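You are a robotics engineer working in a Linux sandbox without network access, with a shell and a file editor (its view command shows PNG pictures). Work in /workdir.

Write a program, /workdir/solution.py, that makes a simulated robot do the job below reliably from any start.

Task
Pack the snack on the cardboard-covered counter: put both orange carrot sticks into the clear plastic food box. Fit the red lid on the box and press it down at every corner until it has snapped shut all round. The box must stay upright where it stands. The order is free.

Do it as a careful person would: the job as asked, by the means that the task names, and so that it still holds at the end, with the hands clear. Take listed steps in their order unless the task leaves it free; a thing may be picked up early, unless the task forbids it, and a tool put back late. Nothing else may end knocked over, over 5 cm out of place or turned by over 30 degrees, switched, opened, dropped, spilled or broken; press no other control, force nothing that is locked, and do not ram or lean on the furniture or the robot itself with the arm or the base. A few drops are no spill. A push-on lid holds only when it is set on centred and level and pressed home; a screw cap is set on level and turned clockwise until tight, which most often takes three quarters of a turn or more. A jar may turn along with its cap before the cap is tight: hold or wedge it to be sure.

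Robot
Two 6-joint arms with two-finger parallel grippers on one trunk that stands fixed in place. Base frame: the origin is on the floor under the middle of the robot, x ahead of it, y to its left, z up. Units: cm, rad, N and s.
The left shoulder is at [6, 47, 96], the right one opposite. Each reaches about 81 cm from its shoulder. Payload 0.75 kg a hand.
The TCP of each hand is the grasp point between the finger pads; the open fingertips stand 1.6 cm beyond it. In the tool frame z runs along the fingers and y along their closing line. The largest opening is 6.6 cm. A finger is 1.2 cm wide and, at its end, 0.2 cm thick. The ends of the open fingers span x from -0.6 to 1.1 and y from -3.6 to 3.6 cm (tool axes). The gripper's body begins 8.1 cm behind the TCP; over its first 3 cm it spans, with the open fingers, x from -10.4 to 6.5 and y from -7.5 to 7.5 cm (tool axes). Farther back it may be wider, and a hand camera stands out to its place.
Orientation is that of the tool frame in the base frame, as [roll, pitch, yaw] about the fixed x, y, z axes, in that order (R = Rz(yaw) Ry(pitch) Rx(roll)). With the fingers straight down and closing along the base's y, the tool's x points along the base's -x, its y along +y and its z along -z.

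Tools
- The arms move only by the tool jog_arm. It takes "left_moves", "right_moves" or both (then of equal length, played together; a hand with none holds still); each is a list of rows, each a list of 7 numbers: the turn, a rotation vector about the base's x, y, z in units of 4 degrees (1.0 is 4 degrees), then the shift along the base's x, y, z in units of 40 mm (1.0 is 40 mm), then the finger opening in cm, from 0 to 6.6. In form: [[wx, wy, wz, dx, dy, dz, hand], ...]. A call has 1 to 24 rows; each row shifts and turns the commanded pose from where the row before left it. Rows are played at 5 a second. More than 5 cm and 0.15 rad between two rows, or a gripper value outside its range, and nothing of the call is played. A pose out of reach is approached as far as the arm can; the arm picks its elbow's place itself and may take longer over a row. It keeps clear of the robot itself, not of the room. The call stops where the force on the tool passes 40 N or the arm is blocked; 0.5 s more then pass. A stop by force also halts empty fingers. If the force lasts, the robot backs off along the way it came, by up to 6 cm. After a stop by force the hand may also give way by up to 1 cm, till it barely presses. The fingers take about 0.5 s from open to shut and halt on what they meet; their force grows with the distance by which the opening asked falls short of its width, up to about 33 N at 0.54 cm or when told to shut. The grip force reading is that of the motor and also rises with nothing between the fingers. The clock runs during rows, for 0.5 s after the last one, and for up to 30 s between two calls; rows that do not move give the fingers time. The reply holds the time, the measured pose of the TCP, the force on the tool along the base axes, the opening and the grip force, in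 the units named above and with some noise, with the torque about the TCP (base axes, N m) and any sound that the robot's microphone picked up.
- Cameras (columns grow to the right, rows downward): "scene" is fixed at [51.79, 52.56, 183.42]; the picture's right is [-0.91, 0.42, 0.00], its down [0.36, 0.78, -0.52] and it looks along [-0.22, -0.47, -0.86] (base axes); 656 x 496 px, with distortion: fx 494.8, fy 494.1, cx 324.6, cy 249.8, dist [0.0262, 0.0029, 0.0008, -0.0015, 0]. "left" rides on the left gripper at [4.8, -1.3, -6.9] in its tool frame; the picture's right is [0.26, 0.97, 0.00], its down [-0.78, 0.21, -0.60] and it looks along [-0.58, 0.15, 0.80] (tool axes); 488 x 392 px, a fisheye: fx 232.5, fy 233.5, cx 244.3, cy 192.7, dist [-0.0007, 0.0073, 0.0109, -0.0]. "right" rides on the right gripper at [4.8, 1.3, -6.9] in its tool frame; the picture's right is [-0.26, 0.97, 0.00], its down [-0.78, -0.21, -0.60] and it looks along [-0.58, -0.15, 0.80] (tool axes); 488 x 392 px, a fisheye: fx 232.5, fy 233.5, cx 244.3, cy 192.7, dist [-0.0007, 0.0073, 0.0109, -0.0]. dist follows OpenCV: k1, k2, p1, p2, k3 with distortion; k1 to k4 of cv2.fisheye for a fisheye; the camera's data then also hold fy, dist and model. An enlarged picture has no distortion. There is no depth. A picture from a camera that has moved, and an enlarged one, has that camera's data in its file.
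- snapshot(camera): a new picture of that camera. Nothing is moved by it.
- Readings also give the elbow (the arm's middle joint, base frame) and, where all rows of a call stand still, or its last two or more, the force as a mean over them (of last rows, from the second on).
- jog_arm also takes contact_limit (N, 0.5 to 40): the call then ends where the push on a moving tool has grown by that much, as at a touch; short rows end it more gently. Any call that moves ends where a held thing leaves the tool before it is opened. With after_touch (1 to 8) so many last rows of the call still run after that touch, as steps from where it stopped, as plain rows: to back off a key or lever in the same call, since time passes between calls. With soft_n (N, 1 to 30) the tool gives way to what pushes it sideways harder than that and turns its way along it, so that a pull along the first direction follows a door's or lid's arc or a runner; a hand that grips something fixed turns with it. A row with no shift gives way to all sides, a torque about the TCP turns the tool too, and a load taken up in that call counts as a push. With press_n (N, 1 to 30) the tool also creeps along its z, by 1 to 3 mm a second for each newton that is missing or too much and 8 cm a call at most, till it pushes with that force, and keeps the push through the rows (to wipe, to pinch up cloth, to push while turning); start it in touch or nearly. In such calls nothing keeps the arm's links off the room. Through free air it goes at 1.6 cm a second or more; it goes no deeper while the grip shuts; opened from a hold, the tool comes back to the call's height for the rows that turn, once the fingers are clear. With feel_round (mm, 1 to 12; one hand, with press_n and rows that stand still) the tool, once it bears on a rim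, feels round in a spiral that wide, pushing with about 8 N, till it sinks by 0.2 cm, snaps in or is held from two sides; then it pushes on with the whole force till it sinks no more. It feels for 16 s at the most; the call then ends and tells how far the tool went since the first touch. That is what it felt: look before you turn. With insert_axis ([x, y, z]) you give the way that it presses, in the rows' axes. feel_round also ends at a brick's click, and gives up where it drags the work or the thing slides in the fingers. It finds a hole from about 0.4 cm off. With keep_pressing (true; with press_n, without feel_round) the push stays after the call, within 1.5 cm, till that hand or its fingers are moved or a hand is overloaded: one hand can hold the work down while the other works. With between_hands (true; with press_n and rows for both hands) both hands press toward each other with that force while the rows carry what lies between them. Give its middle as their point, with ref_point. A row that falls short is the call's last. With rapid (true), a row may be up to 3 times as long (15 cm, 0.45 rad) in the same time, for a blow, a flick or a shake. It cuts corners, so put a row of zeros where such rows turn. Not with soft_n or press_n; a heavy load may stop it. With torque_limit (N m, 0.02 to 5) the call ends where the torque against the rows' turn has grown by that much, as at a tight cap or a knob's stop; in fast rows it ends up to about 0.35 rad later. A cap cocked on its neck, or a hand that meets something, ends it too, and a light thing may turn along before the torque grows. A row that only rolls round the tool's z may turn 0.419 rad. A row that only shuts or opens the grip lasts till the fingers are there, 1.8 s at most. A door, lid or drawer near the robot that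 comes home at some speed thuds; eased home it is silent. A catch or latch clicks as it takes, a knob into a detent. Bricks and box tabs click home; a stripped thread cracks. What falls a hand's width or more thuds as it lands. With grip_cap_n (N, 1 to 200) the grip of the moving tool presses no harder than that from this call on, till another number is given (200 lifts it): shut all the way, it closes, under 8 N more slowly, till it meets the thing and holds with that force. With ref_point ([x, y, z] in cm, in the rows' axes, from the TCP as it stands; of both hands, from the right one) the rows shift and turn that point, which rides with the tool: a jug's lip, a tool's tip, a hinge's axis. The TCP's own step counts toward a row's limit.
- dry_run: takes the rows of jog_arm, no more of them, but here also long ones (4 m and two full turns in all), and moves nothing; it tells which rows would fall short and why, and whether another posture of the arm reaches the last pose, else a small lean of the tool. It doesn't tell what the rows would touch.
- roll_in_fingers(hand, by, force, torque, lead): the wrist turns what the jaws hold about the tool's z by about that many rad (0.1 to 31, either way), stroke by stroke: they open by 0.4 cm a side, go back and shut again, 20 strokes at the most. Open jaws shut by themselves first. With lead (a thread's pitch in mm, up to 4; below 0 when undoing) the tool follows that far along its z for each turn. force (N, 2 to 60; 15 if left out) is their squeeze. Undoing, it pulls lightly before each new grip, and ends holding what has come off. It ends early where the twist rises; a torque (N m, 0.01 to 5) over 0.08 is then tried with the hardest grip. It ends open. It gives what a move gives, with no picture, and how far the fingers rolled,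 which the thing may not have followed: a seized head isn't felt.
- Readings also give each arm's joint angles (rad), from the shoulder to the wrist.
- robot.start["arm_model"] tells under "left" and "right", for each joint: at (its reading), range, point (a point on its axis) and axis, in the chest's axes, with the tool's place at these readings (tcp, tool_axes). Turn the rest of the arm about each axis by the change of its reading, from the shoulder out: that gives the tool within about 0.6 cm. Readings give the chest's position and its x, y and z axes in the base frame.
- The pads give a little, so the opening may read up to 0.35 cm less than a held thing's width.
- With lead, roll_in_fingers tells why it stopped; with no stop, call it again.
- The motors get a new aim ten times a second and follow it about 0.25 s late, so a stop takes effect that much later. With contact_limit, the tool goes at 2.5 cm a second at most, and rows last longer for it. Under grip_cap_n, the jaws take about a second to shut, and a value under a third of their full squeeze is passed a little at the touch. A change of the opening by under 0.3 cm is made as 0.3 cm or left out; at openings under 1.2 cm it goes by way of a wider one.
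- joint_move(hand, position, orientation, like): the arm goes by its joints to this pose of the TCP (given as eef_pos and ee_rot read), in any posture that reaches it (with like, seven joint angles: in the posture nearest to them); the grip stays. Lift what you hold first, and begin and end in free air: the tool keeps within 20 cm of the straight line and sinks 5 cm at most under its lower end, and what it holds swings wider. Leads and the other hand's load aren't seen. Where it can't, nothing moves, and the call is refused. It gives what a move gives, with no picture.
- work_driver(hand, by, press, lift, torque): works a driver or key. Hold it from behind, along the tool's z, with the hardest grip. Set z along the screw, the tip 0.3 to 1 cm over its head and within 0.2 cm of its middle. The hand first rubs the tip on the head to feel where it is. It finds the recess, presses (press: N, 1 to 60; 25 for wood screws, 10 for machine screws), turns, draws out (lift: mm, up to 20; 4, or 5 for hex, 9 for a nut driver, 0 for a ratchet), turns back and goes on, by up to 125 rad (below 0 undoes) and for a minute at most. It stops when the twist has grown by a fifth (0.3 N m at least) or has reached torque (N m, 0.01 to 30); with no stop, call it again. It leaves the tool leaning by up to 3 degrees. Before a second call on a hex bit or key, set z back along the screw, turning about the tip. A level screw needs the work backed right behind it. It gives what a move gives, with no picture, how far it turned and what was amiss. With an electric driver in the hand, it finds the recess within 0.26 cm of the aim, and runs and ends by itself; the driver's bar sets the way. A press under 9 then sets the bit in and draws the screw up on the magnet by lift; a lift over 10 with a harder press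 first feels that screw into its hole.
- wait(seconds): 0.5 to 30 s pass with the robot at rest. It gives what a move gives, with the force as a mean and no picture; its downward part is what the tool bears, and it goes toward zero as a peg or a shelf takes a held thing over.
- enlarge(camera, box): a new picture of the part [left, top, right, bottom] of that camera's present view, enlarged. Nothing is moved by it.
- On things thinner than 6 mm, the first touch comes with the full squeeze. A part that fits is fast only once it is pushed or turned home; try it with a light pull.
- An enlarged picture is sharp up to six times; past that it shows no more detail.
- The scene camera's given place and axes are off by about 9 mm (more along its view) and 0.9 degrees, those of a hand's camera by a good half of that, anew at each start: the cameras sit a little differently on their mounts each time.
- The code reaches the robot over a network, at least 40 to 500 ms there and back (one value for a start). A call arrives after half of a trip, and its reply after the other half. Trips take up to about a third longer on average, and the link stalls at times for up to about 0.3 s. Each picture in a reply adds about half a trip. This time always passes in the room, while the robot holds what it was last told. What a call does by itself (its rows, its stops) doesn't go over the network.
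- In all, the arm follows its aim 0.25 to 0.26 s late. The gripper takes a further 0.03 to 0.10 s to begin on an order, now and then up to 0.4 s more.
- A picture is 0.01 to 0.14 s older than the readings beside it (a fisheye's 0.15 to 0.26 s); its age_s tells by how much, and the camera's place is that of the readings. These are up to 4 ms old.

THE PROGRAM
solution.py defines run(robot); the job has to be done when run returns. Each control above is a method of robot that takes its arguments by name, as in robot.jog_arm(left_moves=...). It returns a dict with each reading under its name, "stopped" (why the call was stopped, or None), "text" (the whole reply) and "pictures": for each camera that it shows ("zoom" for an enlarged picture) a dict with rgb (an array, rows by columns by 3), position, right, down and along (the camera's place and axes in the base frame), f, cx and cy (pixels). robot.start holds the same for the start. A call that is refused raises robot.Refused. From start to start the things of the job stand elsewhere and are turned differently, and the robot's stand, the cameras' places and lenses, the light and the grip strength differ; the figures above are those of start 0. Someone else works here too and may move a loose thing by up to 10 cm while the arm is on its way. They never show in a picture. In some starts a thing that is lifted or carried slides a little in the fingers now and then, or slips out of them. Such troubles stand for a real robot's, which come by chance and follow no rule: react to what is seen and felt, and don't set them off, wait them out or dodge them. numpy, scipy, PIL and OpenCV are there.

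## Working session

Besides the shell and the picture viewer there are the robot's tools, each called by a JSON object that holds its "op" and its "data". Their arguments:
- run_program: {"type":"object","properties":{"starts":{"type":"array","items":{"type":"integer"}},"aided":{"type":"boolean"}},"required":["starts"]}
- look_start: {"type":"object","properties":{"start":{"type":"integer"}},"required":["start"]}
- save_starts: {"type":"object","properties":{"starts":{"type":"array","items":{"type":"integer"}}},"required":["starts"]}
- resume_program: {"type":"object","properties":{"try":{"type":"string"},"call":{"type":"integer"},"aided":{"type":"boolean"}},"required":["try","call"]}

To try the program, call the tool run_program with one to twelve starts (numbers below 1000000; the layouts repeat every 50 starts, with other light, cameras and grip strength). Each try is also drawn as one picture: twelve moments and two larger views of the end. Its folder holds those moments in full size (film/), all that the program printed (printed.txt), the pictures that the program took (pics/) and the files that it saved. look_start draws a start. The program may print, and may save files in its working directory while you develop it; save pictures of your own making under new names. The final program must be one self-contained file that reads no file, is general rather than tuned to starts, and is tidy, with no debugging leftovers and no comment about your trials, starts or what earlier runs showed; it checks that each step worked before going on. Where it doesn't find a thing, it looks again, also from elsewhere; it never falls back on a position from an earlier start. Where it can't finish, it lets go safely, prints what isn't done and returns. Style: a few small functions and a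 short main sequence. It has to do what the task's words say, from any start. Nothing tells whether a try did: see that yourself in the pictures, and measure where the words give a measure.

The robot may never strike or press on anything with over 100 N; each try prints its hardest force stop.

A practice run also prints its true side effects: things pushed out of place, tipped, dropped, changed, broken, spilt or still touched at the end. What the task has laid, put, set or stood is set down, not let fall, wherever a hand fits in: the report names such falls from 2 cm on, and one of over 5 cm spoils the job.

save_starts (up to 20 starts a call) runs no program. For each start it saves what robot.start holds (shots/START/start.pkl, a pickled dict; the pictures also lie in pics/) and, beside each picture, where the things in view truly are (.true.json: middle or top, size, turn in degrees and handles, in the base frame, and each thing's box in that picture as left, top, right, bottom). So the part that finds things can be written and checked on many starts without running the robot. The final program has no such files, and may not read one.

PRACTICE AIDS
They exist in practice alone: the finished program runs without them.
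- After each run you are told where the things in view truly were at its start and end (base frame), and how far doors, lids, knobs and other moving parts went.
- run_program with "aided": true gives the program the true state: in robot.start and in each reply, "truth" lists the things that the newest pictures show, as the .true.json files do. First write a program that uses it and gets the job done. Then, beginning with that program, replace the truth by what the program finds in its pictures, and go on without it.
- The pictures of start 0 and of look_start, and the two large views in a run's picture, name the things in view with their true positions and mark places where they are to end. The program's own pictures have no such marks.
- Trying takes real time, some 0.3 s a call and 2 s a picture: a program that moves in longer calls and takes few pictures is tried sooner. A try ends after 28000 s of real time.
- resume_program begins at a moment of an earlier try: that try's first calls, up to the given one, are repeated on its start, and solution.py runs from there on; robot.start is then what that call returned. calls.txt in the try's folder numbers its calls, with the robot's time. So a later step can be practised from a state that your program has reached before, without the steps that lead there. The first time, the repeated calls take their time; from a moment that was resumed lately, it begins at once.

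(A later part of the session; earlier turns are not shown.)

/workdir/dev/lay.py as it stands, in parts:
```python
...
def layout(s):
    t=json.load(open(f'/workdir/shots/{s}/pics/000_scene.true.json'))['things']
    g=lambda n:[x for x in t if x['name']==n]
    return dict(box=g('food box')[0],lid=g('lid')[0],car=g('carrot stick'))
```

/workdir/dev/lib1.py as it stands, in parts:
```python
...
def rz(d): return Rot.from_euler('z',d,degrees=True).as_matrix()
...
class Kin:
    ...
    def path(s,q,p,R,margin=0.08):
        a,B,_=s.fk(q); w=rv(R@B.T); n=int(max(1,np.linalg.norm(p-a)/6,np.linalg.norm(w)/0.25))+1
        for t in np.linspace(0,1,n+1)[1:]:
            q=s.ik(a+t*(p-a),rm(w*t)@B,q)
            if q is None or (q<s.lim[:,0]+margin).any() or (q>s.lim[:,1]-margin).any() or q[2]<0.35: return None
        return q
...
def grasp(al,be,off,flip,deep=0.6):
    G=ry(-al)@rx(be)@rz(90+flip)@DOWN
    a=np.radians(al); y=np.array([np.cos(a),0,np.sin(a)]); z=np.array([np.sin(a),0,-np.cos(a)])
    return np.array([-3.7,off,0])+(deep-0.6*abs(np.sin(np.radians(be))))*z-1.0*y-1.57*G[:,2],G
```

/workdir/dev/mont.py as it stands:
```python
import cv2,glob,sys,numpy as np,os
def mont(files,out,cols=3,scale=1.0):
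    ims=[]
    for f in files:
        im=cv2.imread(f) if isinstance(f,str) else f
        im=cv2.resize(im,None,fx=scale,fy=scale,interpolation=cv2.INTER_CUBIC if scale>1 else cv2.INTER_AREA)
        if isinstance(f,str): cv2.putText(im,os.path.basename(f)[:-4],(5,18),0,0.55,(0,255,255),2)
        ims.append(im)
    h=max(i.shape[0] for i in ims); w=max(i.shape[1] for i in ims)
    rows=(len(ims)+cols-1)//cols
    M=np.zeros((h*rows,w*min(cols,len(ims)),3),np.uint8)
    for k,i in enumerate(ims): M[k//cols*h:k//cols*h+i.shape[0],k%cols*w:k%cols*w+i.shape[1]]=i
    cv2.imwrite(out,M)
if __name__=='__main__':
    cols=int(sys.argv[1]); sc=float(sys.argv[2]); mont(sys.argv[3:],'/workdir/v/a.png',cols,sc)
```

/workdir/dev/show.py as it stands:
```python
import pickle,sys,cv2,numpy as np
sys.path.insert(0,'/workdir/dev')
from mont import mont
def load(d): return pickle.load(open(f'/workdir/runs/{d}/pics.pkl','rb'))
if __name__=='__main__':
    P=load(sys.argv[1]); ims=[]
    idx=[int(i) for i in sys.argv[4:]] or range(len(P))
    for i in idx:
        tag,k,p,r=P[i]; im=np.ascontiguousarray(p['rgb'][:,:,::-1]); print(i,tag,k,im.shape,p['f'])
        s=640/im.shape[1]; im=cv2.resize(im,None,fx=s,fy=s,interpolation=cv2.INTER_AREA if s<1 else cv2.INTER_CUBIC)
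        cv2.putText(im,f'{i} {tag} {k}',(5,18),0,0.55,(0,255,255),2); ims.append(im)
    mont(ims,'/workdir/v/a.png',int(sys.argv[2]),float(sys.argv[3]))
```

View /workdir/v/a.png

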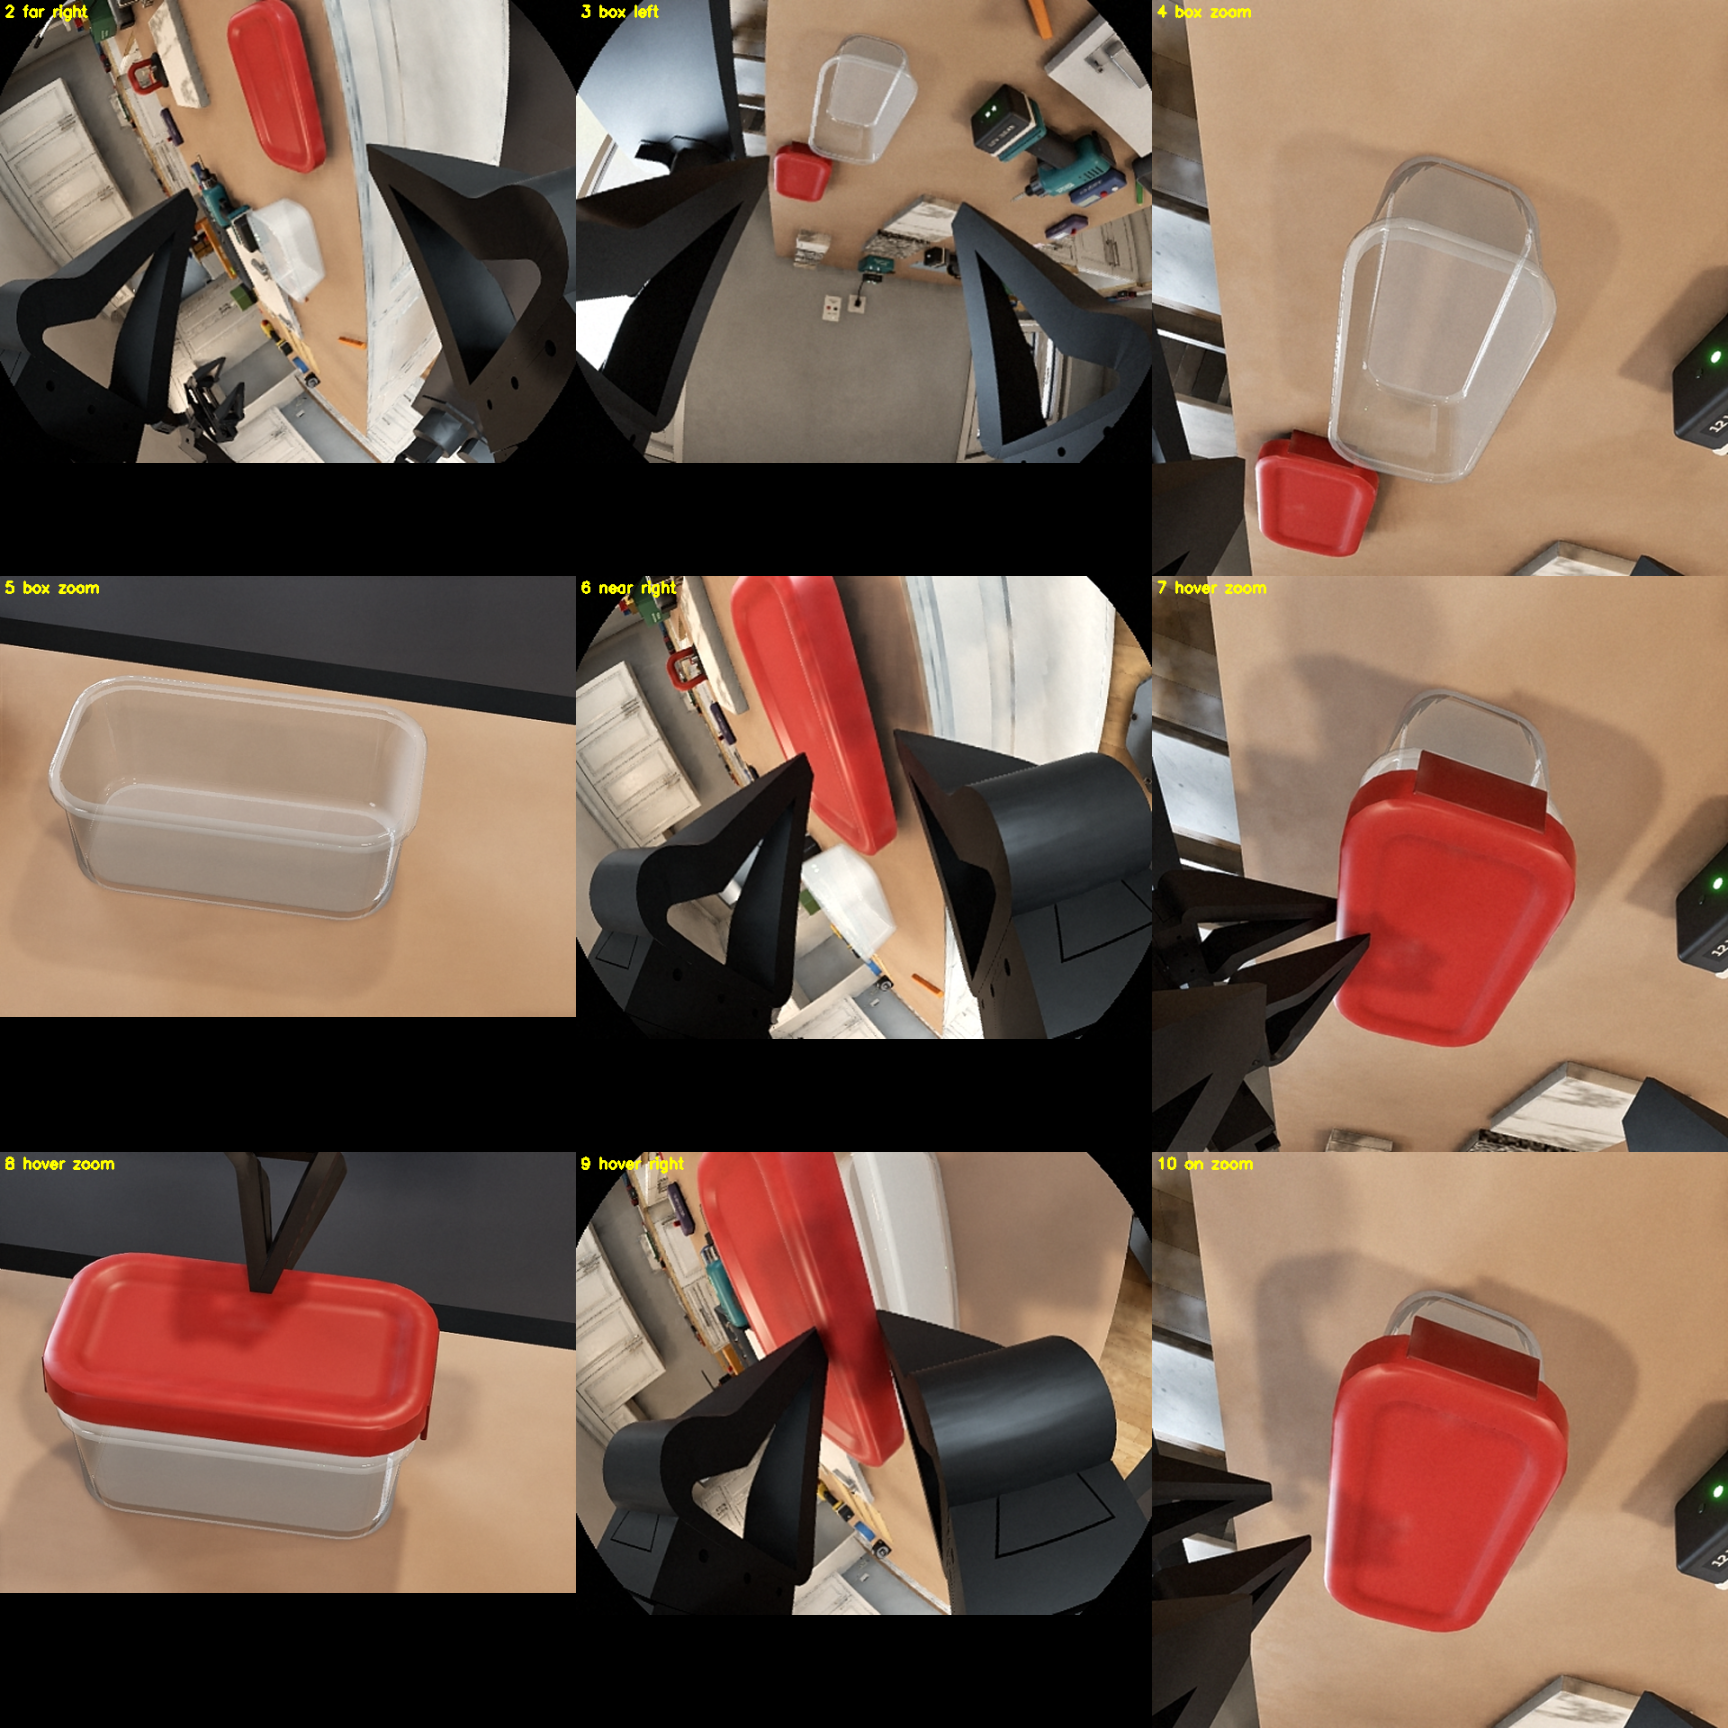

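```bash
cd /workdir && python3 - <<'E'
import sys; sys.path.insert(0,'dev')
from show import *
ims=[]
for d in ['011_start4','011_start20','011_start22']:
    P=load(d)
    print(d,[(i,t,k) for i,(t,k,p,r) in enumerate(P)])
    for i in (2,3,5,6):
        if i>=len(P): continue
        tag,k,p,r=P[i]; im=np.ascontiguousarray(p['rgb'][:,:,::-1]); s=480/im.shape[1]; im=cv2.resize(im,None,fx=s,fy=s,interpolation=cv2.INTER_AREA)
        cv2.putText(im,f'{d} {i} {tag} {k}',(5,18),0,0.55,(0,255,255),2); ims.append(im)
mont(ims,'v/a.png',4,1)
P=load('011_start10'); print({k:(v if k!='rgb' else v.shape) for k,v in P[4][2].items()}); print({k:(v if k!='rgb' else v.shape) for k,v in P[3][2].items()}); print(P[7][3]['truth'])
E
```

```text
011_start4 [(0, 'far', 'right'), (1, 'box', 'left'), (2, 'box', 'zoom'), (3, 'box', 'zoom'), (4, 'near', 'right'), (5, 'hover', 'zoom'), (6, 'hover', 'zoom'), (7, 'hover', 'right'), (8, 'on', 'zoom')]
011_start20 [(0, 'far', 'right'), (1, 'box', 'left'), (2, 'box', 'zoom'), (3, 'box', 'zoom'), (4, 'near', 'right'), (5, 'hover', 'zoom'), (6, 'hover', 'zoom'), (7, 'hover', 'right'), (8, 'on', 'zoom')]
011_start22 [(0, 'far', 'right'), (1, 'box', 'left'), (2, 'box', 'zoom'), (3, 'box', 'zoom'), (4, 'near', 'right'), (5, 'hover', 'zoom'), (6, 'hover', 'zoom'), (7, 'hover', 'right'), (8, 'on', 'zoom')]
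{'position': array([ 37.67,  19.16, 117.35]), 'right': array([ 0.9467,  0.2848, -0.1504]), 'down': array([ 0.2288, -0.2659,  0.9364]), 'along': array([ 0.2267, -0.921 , -0.3169]), 'f': 452.3, 'cx': 244.8, 'cy': 514.1, 'age_s': 0.205, 'rgb': (488, 488, 3)}
{'position': array([ 37.67,  19.16, 117.35]), 'right': array([ 0.9467,  0.2848, -0.1506]), 'down': array([ 0.2289, -0.266 ,  0.9364]), 'along': array([ 0.2267, -0.921 , -0.317 ]), 'f': 232.5, 'cx': 244.3, 'cy': 192.7, 'fy': 233.5, 'dist': array([-0.0007,  0.0073,  0.0109, -0.    ]), 'model': 'fisheye', 'age_s': 0.196, 'rgb': (392, 488, 3)}
[{'name': 'carrot stick', 'centre': [50.4, 14.7, 92.0], 'size': [10.0, 1.2, 1.1], 'yaw': -33.0, 'tilt': 0, 'foot_top_z': [91.5, 92.6]}, {'name': 'food box', 'centre': [40.8, -3.8, 94.5], 'size': [16.2, 9.0, 6.1], 'yaw': -88.0, 'tilt': 0, 'foot_top_z': [91.5, 97.6]}, {'name': 'carrot stick', 'centre': [32.7, 19.2, 92.0], 'size': [10.0, 1.2, 1.1], 'yaw': -138.0, 'tilt': 0, 'foot_top_z': [91.5, 92.6]}, {'name': 'lid', 'centre': [41.0, -3.7, 99.6], 'size': [17.0, 9.8, 1.7], 'yaw': -88.0, 'tilt': 0, 'foot_top_z': [98.7, 100.5]}, {'name': 'battery pack', 'centre': [56.9, 1.0, 94.1], 'size': [7.4, 5.0, 4.2], 'yaw': -90.0, 'tilt': 90, 'foot_top_z': [91.6, 96.6]}, {'name': 'outer right hinge screw', 'centre': [59.7, 13.6, 94.6], 'moves': 'slides', 'axis': [0.0, 0.0, -1.0], 'now': 0.0, 'shut_open': [0.0, 1.2]}, {'name': 'inner right hinge screw', 'centre': [59.7, 18.4, 94.6], 'moves': 'slides', 'axis': [0.0, 0.0, -1.0], 'now': 0.0, 'shut_open': [0.0, 1.2]}, {'name': 'right door hinge', 'centre': [61.8, 16.0, 93.8], 'moves': 'slides', 'axis': [0.0, 0.0, 1.0], 'now': -0.0, 'shut_open': [0.0, 0.8]}, {'name': 'cordless driver trigger', 'centre': [68.1, -1.8, 94.1], 'handles': [[68.0, -2.6, 94.1]],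 'moves': 'slides', 'axis': [0.0, 1.0, 0.0], 'now': -0.0, 'shut_open': [0.0, 0.8]}, {'name': 'cordless driver', 'centre': [67.1, -0.8, 94.1], 'size': [13.5, 5.2, 16.3], 'yaw': -90.0, 'tilt': 90, 'foot_top_z': [91.5, 96.7], 'handles': [[65.0, 1.0, 94.1]]}, {'name': 'driver bit', 'centre': [72.5, -9.1, 94.1], 'moves': 'turns', 'axis': [0.0, -1.0, 0.0], 'pivot': [72.5, -9.0, 94.1], 'now': -0.0, 'shut_open': [0.0, 360.0]}, {'name': 'hinged cabinet door', 'centre': [69.0, 29.0, 92.4], 'size': [40.0, 24.0, 1.9], 'yaw': -90.0, 'tilt': 0, 'foot_top_z': [91.5, 93.4]}]
```

View /workdir/v/a.png

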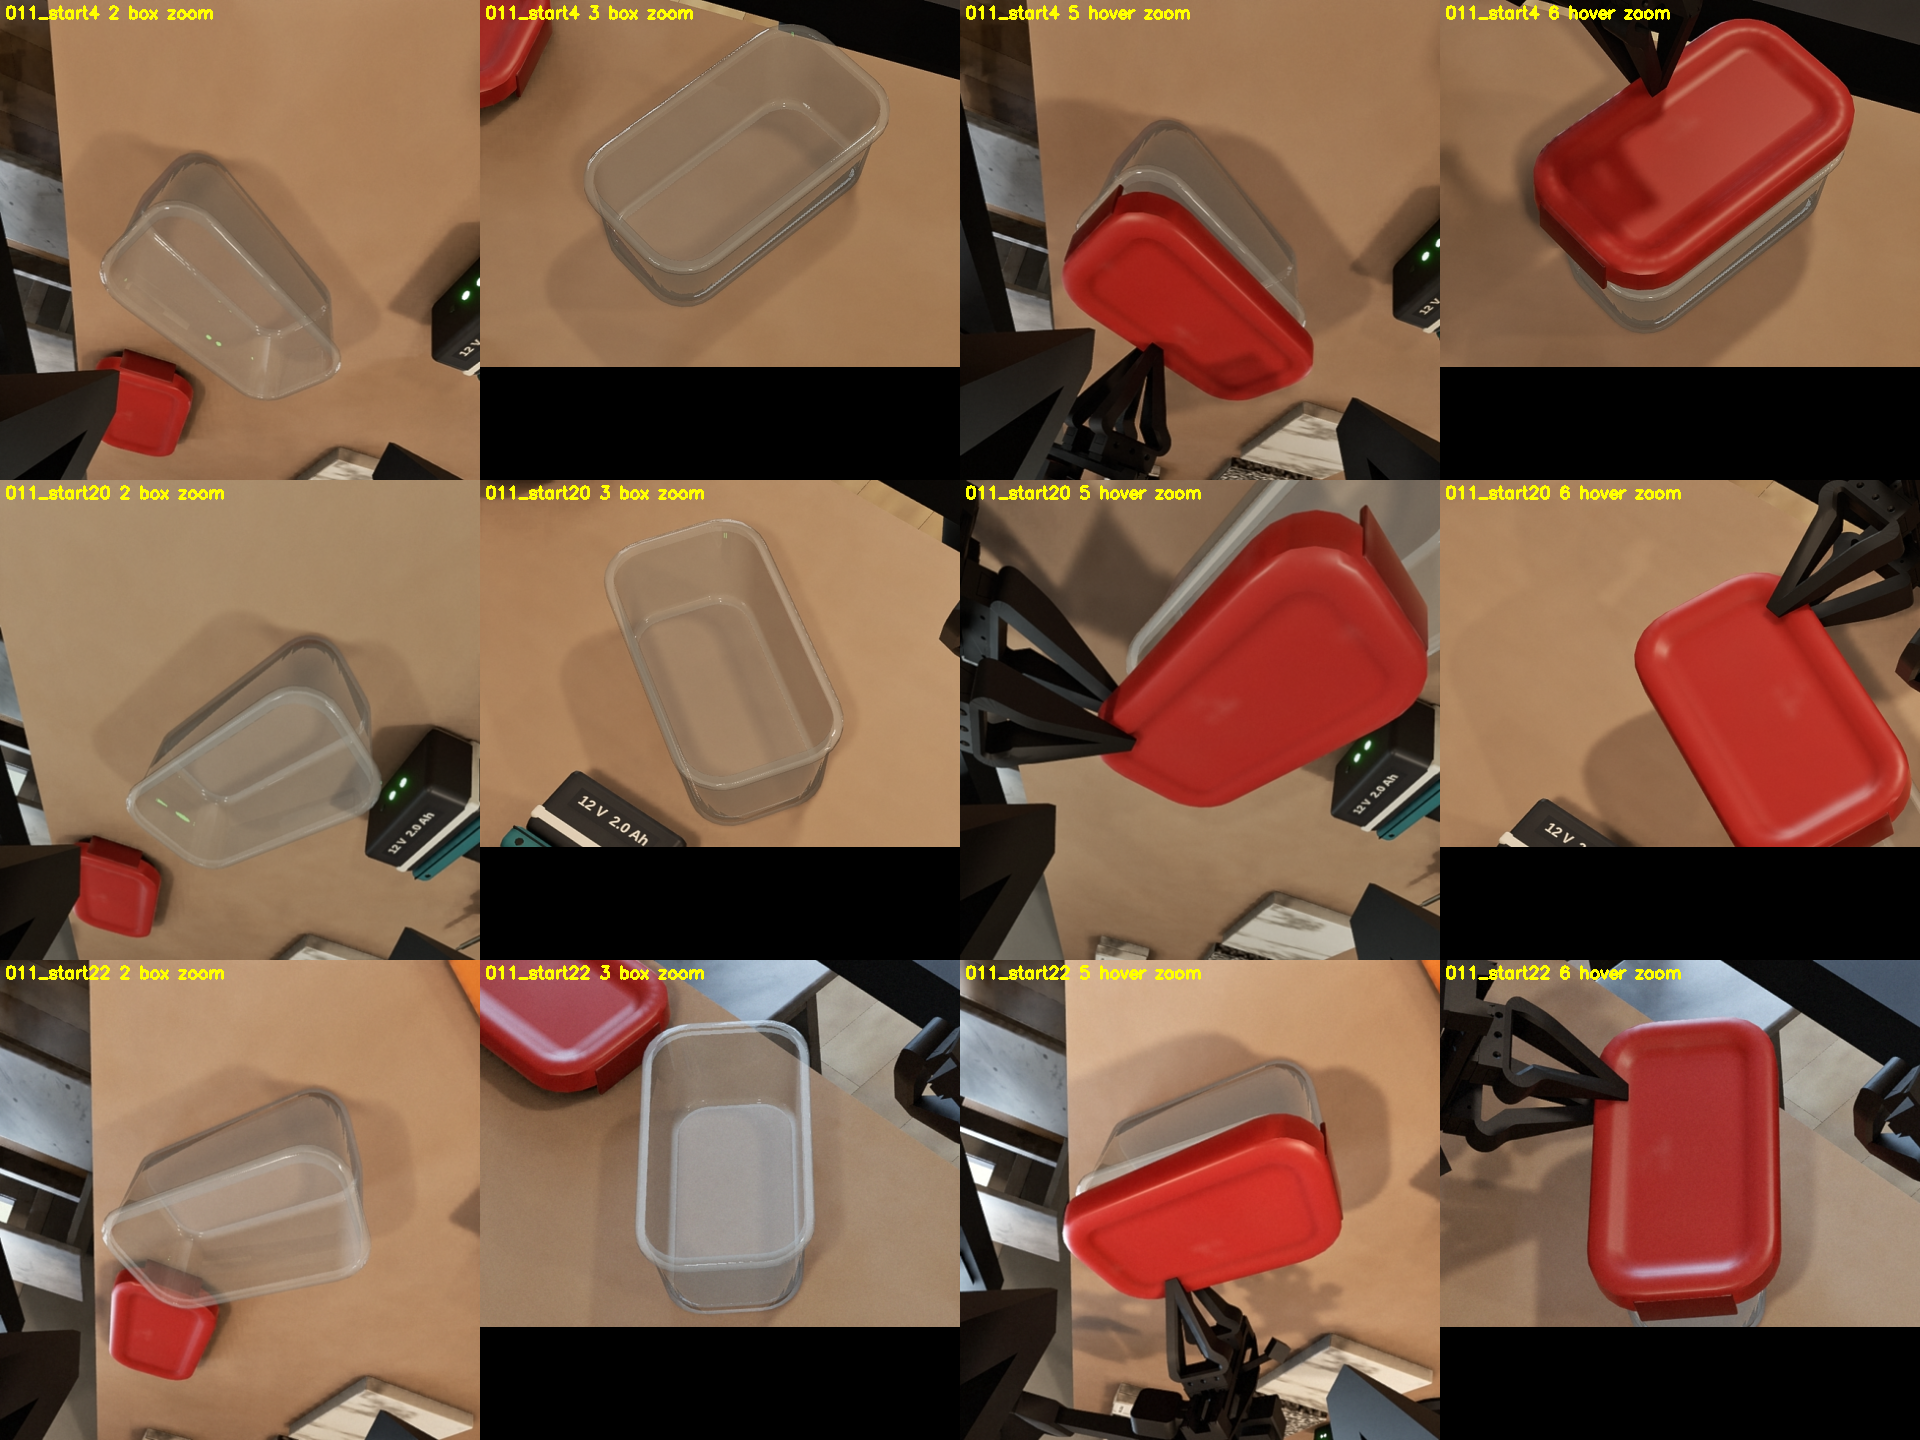

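```bash
cd /workdir && cat > dev/reach.py <<'E'
import sys; sys.path.insert(0,'dev')
from lib1 import *; from lay import layout
for s in range(40):
    L=layout(s); b=L['box']; bc=np.array(b['centre']); st=pickle.load(open(f'shots/{s}/start.pkl','rb'))
    out=[]
    for sh in ([6,-47,96],):
      for al,be,o in ((46,0,0),(46,0,2),(46,0,4),(46,10,0),(46,10,3),(46,20,0),(46,20,3),(46,30,3)):
        best=99
        for az in (b['yaw']+90,b['yaw']-90):
            for sg in (1,-1):
                g,G=grasp(al,sg*be,-sg*o,0); w=np.array([*bc[:2],101])+rz(az)@(g-19.97*G[:,2]); d=np.linalg.norm(w-sh)
                if d<best: best=d; a=(az+180)%360-180
        out.append(best)
    p=st['pictures']['scene']; v=p['position']-bc
    print(s,bc[:2],int(b['yaw']),'az',int(a),np.round(out,1),'| lid',L['lid']['centre'][:2],'cam az %d el %d d %d'%(np.degrees(np.arctan2(v[1],v[0])),np.degrees(np.arcsin(v[2]/np.linalg.norm(v))),np.linalg.norm(v)),np.round(st['left_eef_pos']),np.round(st['right_eef_pos']))
E
python3 dev/reach.py; python3 -c "
import pickle;s=pickle.load(open('shots/0/start.pkl','rb'));print(s['arm_model']['right'])"
```

```text
0 [46.7 11. ] -11 az 79 [56.9 55.9 55.  55.2 53.9 53.9 52.8 52.3] | lid [41.0, -17.0] cam az 83 el 64 d 98 [ 27.  23. 119.] [ 30. -47. 116.]
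1 [41.2 -4.4] -169 az 101 [49.2 47.5 45.8 46.  43.5 42.9 40.5 37.8] | lid [36.0, -27.0] cam az 48 el 59 d 91 [ 27.  11. 116.] [ 28.  -9. 116.]
2 [47.1 -8.4] 79 az -11 [51.3 49.5 47.7 48.  45.3 44.8 42.2 39.3] | lid [36.0, -27.0] cam az 20 el 54 d 82 [ 26.  13. 116.] [ 26. -14. 116.]
3 [46.3 -1.7] -55 az 35 [46.  45.4 44.9 45.1 44.5 44.7 44.3 44.8] | lid [41.0, -22.0] cam az 36 el 54 d 116 [ 27.  11. 116.] [ 28.  -9. 116.]
4 [41.   0.3] 151 az 61 [43.9 43.6 43.4 43.5 43.3 43.6 43.7 44.6] | lid [36.0, -22.0] cam az 17 el 57 d 100 [ 29.  20. 116.] [ 30. -47. 116.]
5 [45.4 -2.3] 67 az -23 [59.6 57.7 55.8 56.  53.2 52.4 49.6 46.1] | lid [36.0, -22.0] cam az 46 el 45 d 76 [ 27.  11. 116.] [ 27. -11. 116.]
6 [41.2  7.4] 105 az 15 [55.3 53.8 52.2 52.5 50.2 49.9 47.8 45.8] | lid [31.0, -17.0] cam az 168 el 54 d 113 [ 27.  23. 116.] [ 30. -47. 116.]
7 [37.6 -0.3] 92 az 2 [51.2 49.4 47.7 47.9 45.3 44.7 42.2 39.3] | lid [36.0, -22.0] cam az -22 el 64 d 84 [ 26.  13. 116.] [ 27. -11. 116.]
8 [37.7  1.9] -136 az 134 [60.1 58.3 56.4 56.6 53.8 52.9 50.1 46.5] | lid [31.0, -17.0] cam az 66 el 48 d 94 [ 29.  20. 116.] [ 30. -47. 116.]
9 [37.8  2.3] 20 az 110 [52.9 51.1 49.4 49.6 47.  46.5 43.9 41.2] | lid [36.0, -22.0] cam az 69 el 40 d 117 [ 27.  11. 116.] [ 28.  -9. 116.]
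10 [40.8 -3.8] -88 az 2 [49.  47.3 45.6 45.8 43.3 42.8 40.4 37.9] | lid [36.0, -27.0] cam az 11 el 45 d 80 [ 27.  10. 116.] [ 27. -11. 116.]
11 [40.2 -0.8] 89 az -1 [52.3 50.5 48.8 49.  46.4 45.8 43.2 40.4] | lid [36.0, -22.0] cam az 70 el 55 d 96 [ 30.  20. 116.] [ 30. -47. 116.]
12 [35.2  5. ] 26 az 116 [54.5 52.7 50.9 51.1 48.5 47.9 45.3 42.4] | lid [31.0, -17.0] cam az 36 el 43 d 90 [ 29.  21. 116.] [ 30. -47. 116.]
13 [47.5 -9.7] -20 az 70 [43.9 42.8 41.7 41.9 40.3 40.2 38.9 38. ] | lid [41.0, -27.0] cam az 61 el 41 d 91 [ 28.   8. 116.] [ 26. -12. 116.]
14 [35.4  0.8] -156 az 114 [51.5 49.7 47.9 48.1 45.5 44.9 42.3 39.3] | lid [31.0, -17.0] cam az -1 el 43 d 83 [ 31.  17. 116.] [ 28.  -9. 116.]
15 [42.1  1.2] 85 az -5 [55.9 54.1 52.3 52.5 49.8 49.2 46.5 43.5] | lid [31.0, -22.0] cam az 53 el 51 d 81 [ 25.  14. 116.] [ 30. -47. 116.]
16 [33.5 -7.8] -168 az 102 [41.9 40.3 38.6 38.8 36.4 35.9 33.6 31.1] | lid [31.0, -27.0] cam az 18 el 41 d 85 [ 27.  12. 116.] [ 30. -18. 116.]
17 [41.6  6.5] 96 az 6 [57.2 55.4 53.7 54.  51.4 51.  48.5 46. ] | lid [31.0, -17.0] cam az -47 el 48 d 98 [ 30.  19. 116.] [ 30. -47. 116.]
18 [33.5 -3. ] 139 az 49 [37.8 37.4 37.2 37.3 37.  37.3 37.3 38.1] | lid [31.0, -22.0] cam az 50 el 54 d 95 [ 26.  13. 116.] [ 27. -10. 116.]
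19 [38.7  1.9] 14 az 104 [51.5 49.8 48.2 48.4 46.  45.5 43.2 40.7] | lid [31.0, -17.0] cam az 34 el 65 d 99 [ 29.  21. 116.] [ 30. -47. 116.]
20 [45.3  4.3] -123 az -33 [68.7 66.8 64.9 65.1 62.3 61.4 58.6 54.9] | lid [36.0, -22.0] cam az 40 el 55 d 120 [ 26.  14. 116.] [ 27.  -9. 116.]
21 [39.2  2.8] -27 az 63 [44.7 44.5 44.3 44.4 44.3 44.6 44.7 45.7] | lid [36.0, -22.0] cam az -91 el 45 d 107 [ 26.  13. 116.] [ 30. -47. 116.]
22 [43.9 -2.2] 45 az 135 [63.1 61.3 59.5 59.6 56.9 55.9 53.2 49.5] | lid [41.0, -22.0] cam az 51 el 51 d 94 [ 30.  18. 116.] [ 28.  -8. 116.]
23 [36.9  4.5] -42 az 48 [45.2 44.8 44.4 44.5 44.1 44.3 44.2 44.8] | lid [31.0, -22.0] cam az -48 el 38 d 97 [ 30.  19. 116.] [ 30. -47. 116.]
24 [33.1  7.5] -32 az 58 [45.6 45.4 45.3 45.4 45.3 45.7 45.9 46.9] | lid [31.0, -17.0] cam az -26 el 42 d 93 [ 27.  22. 116.] [ 30. -47. 116.]
25 [43.1  9.7] -19 az 71 [52.6 52.  51.5 51.6 51.  51.2 50.8 51.1] | lid [41.0, -17.0] cam az -57 el 37 d 140 [ 29.  20. 116.] [ 30. -47. 116.]
26 [44.5 -3.7] -177 az 93 [49.9 48.2 46.6 46.9 44.5 44.1 41.9 39.7] | lid [36.0, -22.0] cam az -55 el 52 d 82 [ 27.  11. 116.] [ 27. -10. 116.]
27 [48.  -3.7] -95 az -5 [53.8 52.  50.3 50.5 48.  47.5 45.1 42.4] | lid [36.0, -27.0] cam az 60 el 60 d 91 [ 28.   9. 116.] [ 27. -12. 116.]
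28 [37.1  0.8] -167 az 103 [49.4 47.8 46.2 46.4 44.  43.6 41.3 39. ] | lid [31.0, -17.0] cam az 55 el 60 d 99 [ 28.  21. 116.] [ 30. -47. 116.]
29 [38.4 -3.8] 25 az 115 [51.6 49.7 47.9 48.1 45.4 44.6 42.  38.7] | lid [36.0, -27.0] cam az 49 el 54 d 125 [ 28.   9. 116.] [ 27. -10. 116.]
30 [43.   0.3] 122 az 32 [46.3 45.4 44.7 44.8 43.8 43.9 43.1 42.9] | lid [41.0, -22.0] cam az -39 el 45 d 86 [ 29.  20. 116.] [ 27. -10. 116.]
31 [38.6  2.1] -9 az 81 [46.1 45.  44.1 44.2 42.9 42.9 41.8 41.2] | lid [36.0, -17.0] cam az -31 el 57 d 103 [ 31.  28. 116.] [ 30. -47. 116.]
32 [42.9 -1.7] -135 az 135 [62.6 60.7 58.9 59.  56.3 55.4 52.6 48.9] | lid [41.0, -22.0] cam az -66 el 49 d 104 [ 27.  11. 116.] [ 30. -47. 116.]
33 [48.  -2.3] -85 az 5 [52.1 50.6 49.  49.3 47.  46.7 44.6 42.6] | lid [36.0, -22.0] cam az 74 el 42 d 87 [ 26.  12. 116.] [ 27. -12. 116.]
34 [40.7 -0.2] 83 az -7 [54.9 53.  51.2 51.4 48.7 48.  45.3 42.1] | lid [36.0, -22.0] cam az 63 el 63 d 88 [ 26.  13. 116.] [ 26. -12. 116.]
35 [45.2  9.5] -84 az 6 [61.  59.3 57.6 57.8 55.3 54.9 52.5 50. ] | lid [41.0, -17.0] cam az -3 el 61 d 99 [ 28.  22. 116.] [ 30. -47. 116.]
36 [40.8 -2.9] -49 az 41 [41.7 41.3 40.9 41.  40.6 40.9 40.7 41.4] | lid [36.0, -22.0] cam az -48 el 57 d 84 [ 25.  14. 116.] [ 28.  -9. 116.]
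37 [40.6 -1.1] -146 az 124 [57.5 55.6 53.8 53.9 51.1 50.3 47.6 44. ] | lid [36.0, -22.0] cam az 32 el 48 d 91 [ 26.  12. 116.] [ 30. -47. 116.]
38 [39.6  0.6] 38 az 128 [58.9 57.  55.2 55.3 52.5 51.7 48.9 45.3] | lid [36.0, -22.0] cam az 59 el 40 d 121 [ 30.  19. 116.] [ 30. -47. 116.]
39 [44.9  3.4] 163 az 73 [49.7 48.8 48.  48.2 47.1 47.2 46.3 46.1] | lid [41.0, -22.0] cam az -66 el 37 d 102 [ 31.  17. 116.] [ 30. -47. 116.]
{'at': [0.00122, -0.3351, 0.0, 1.58406, -0.0014, 1.90084, -0.00349], 'range': [[-3.05433, 3.05433], [-1.81514, 1.22173], [0.0, 0.0], [0.03491, 3.10669], [-3.05433, 3.05433], [-1.8326, 2.19911], [-3.05433, 3.05433]], 'point': [[6.0, -47.0, -4.81], [6.0, -47.0, 0.0], [6.0, -47.0, 0.0], [1.76, -47.0, 30.29], [20.73, -46.98, 36.62], [30.21, -46.97, 39.78], [30.13, -46.99, 29.31]], 'axis': [[0.0, 0.0, 1.0], [-0.0011, 1.0, 0.0], [0.0, 0.0, 0.0], [-0.0011, 1.0, 0.0], [0.9486, 0.0011, 0.3165], [-0.0007, 1.0, -0.0014], [-0.0081, -0.0014, -1.0]], 'slides': [False, False, False, False, False, False, False], 'tcp': [30.06, -47.0, 19.81], 'tool_axes': [[-1.0, -0.0034, 0.0073], [-0.0034, 1.0, -0.0013], [-0.0073, -0.0014, -1.0]]}
```

```bash
cd /workdir && python3 - <<'E'
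import sys; sys.path.insert(0,'dev')
from show import *
ims=[]
for d,i in [('011_start10',5),('011_start4',3),('011_start22',3),('011_start10',4),('011_start4',2),('011_start20',2)]:
    P=load(d); im=P[i][2]['rgb'].astype(np.float32)
    im=cv2.GaussianBlur(im,(0,0),0.8)
    w=(im[...,2]+5)/(im[...,0]+5)
    lo=np.median(w)
    g=np.clip((w-lo+0.05)/0.45*255,0,255).astype(np.uint8)
    s=640/g.shape[1]
    ims.append(cv2.resize(cv2.cvtColor(g,cv2.COLOR_GRAY2BGR),None,fx=s,fy=s,interpolation=cv2.INTER_CUBIC))
mont(ims,'v/a.png',3,1)
E
```

```text
(no output)
```

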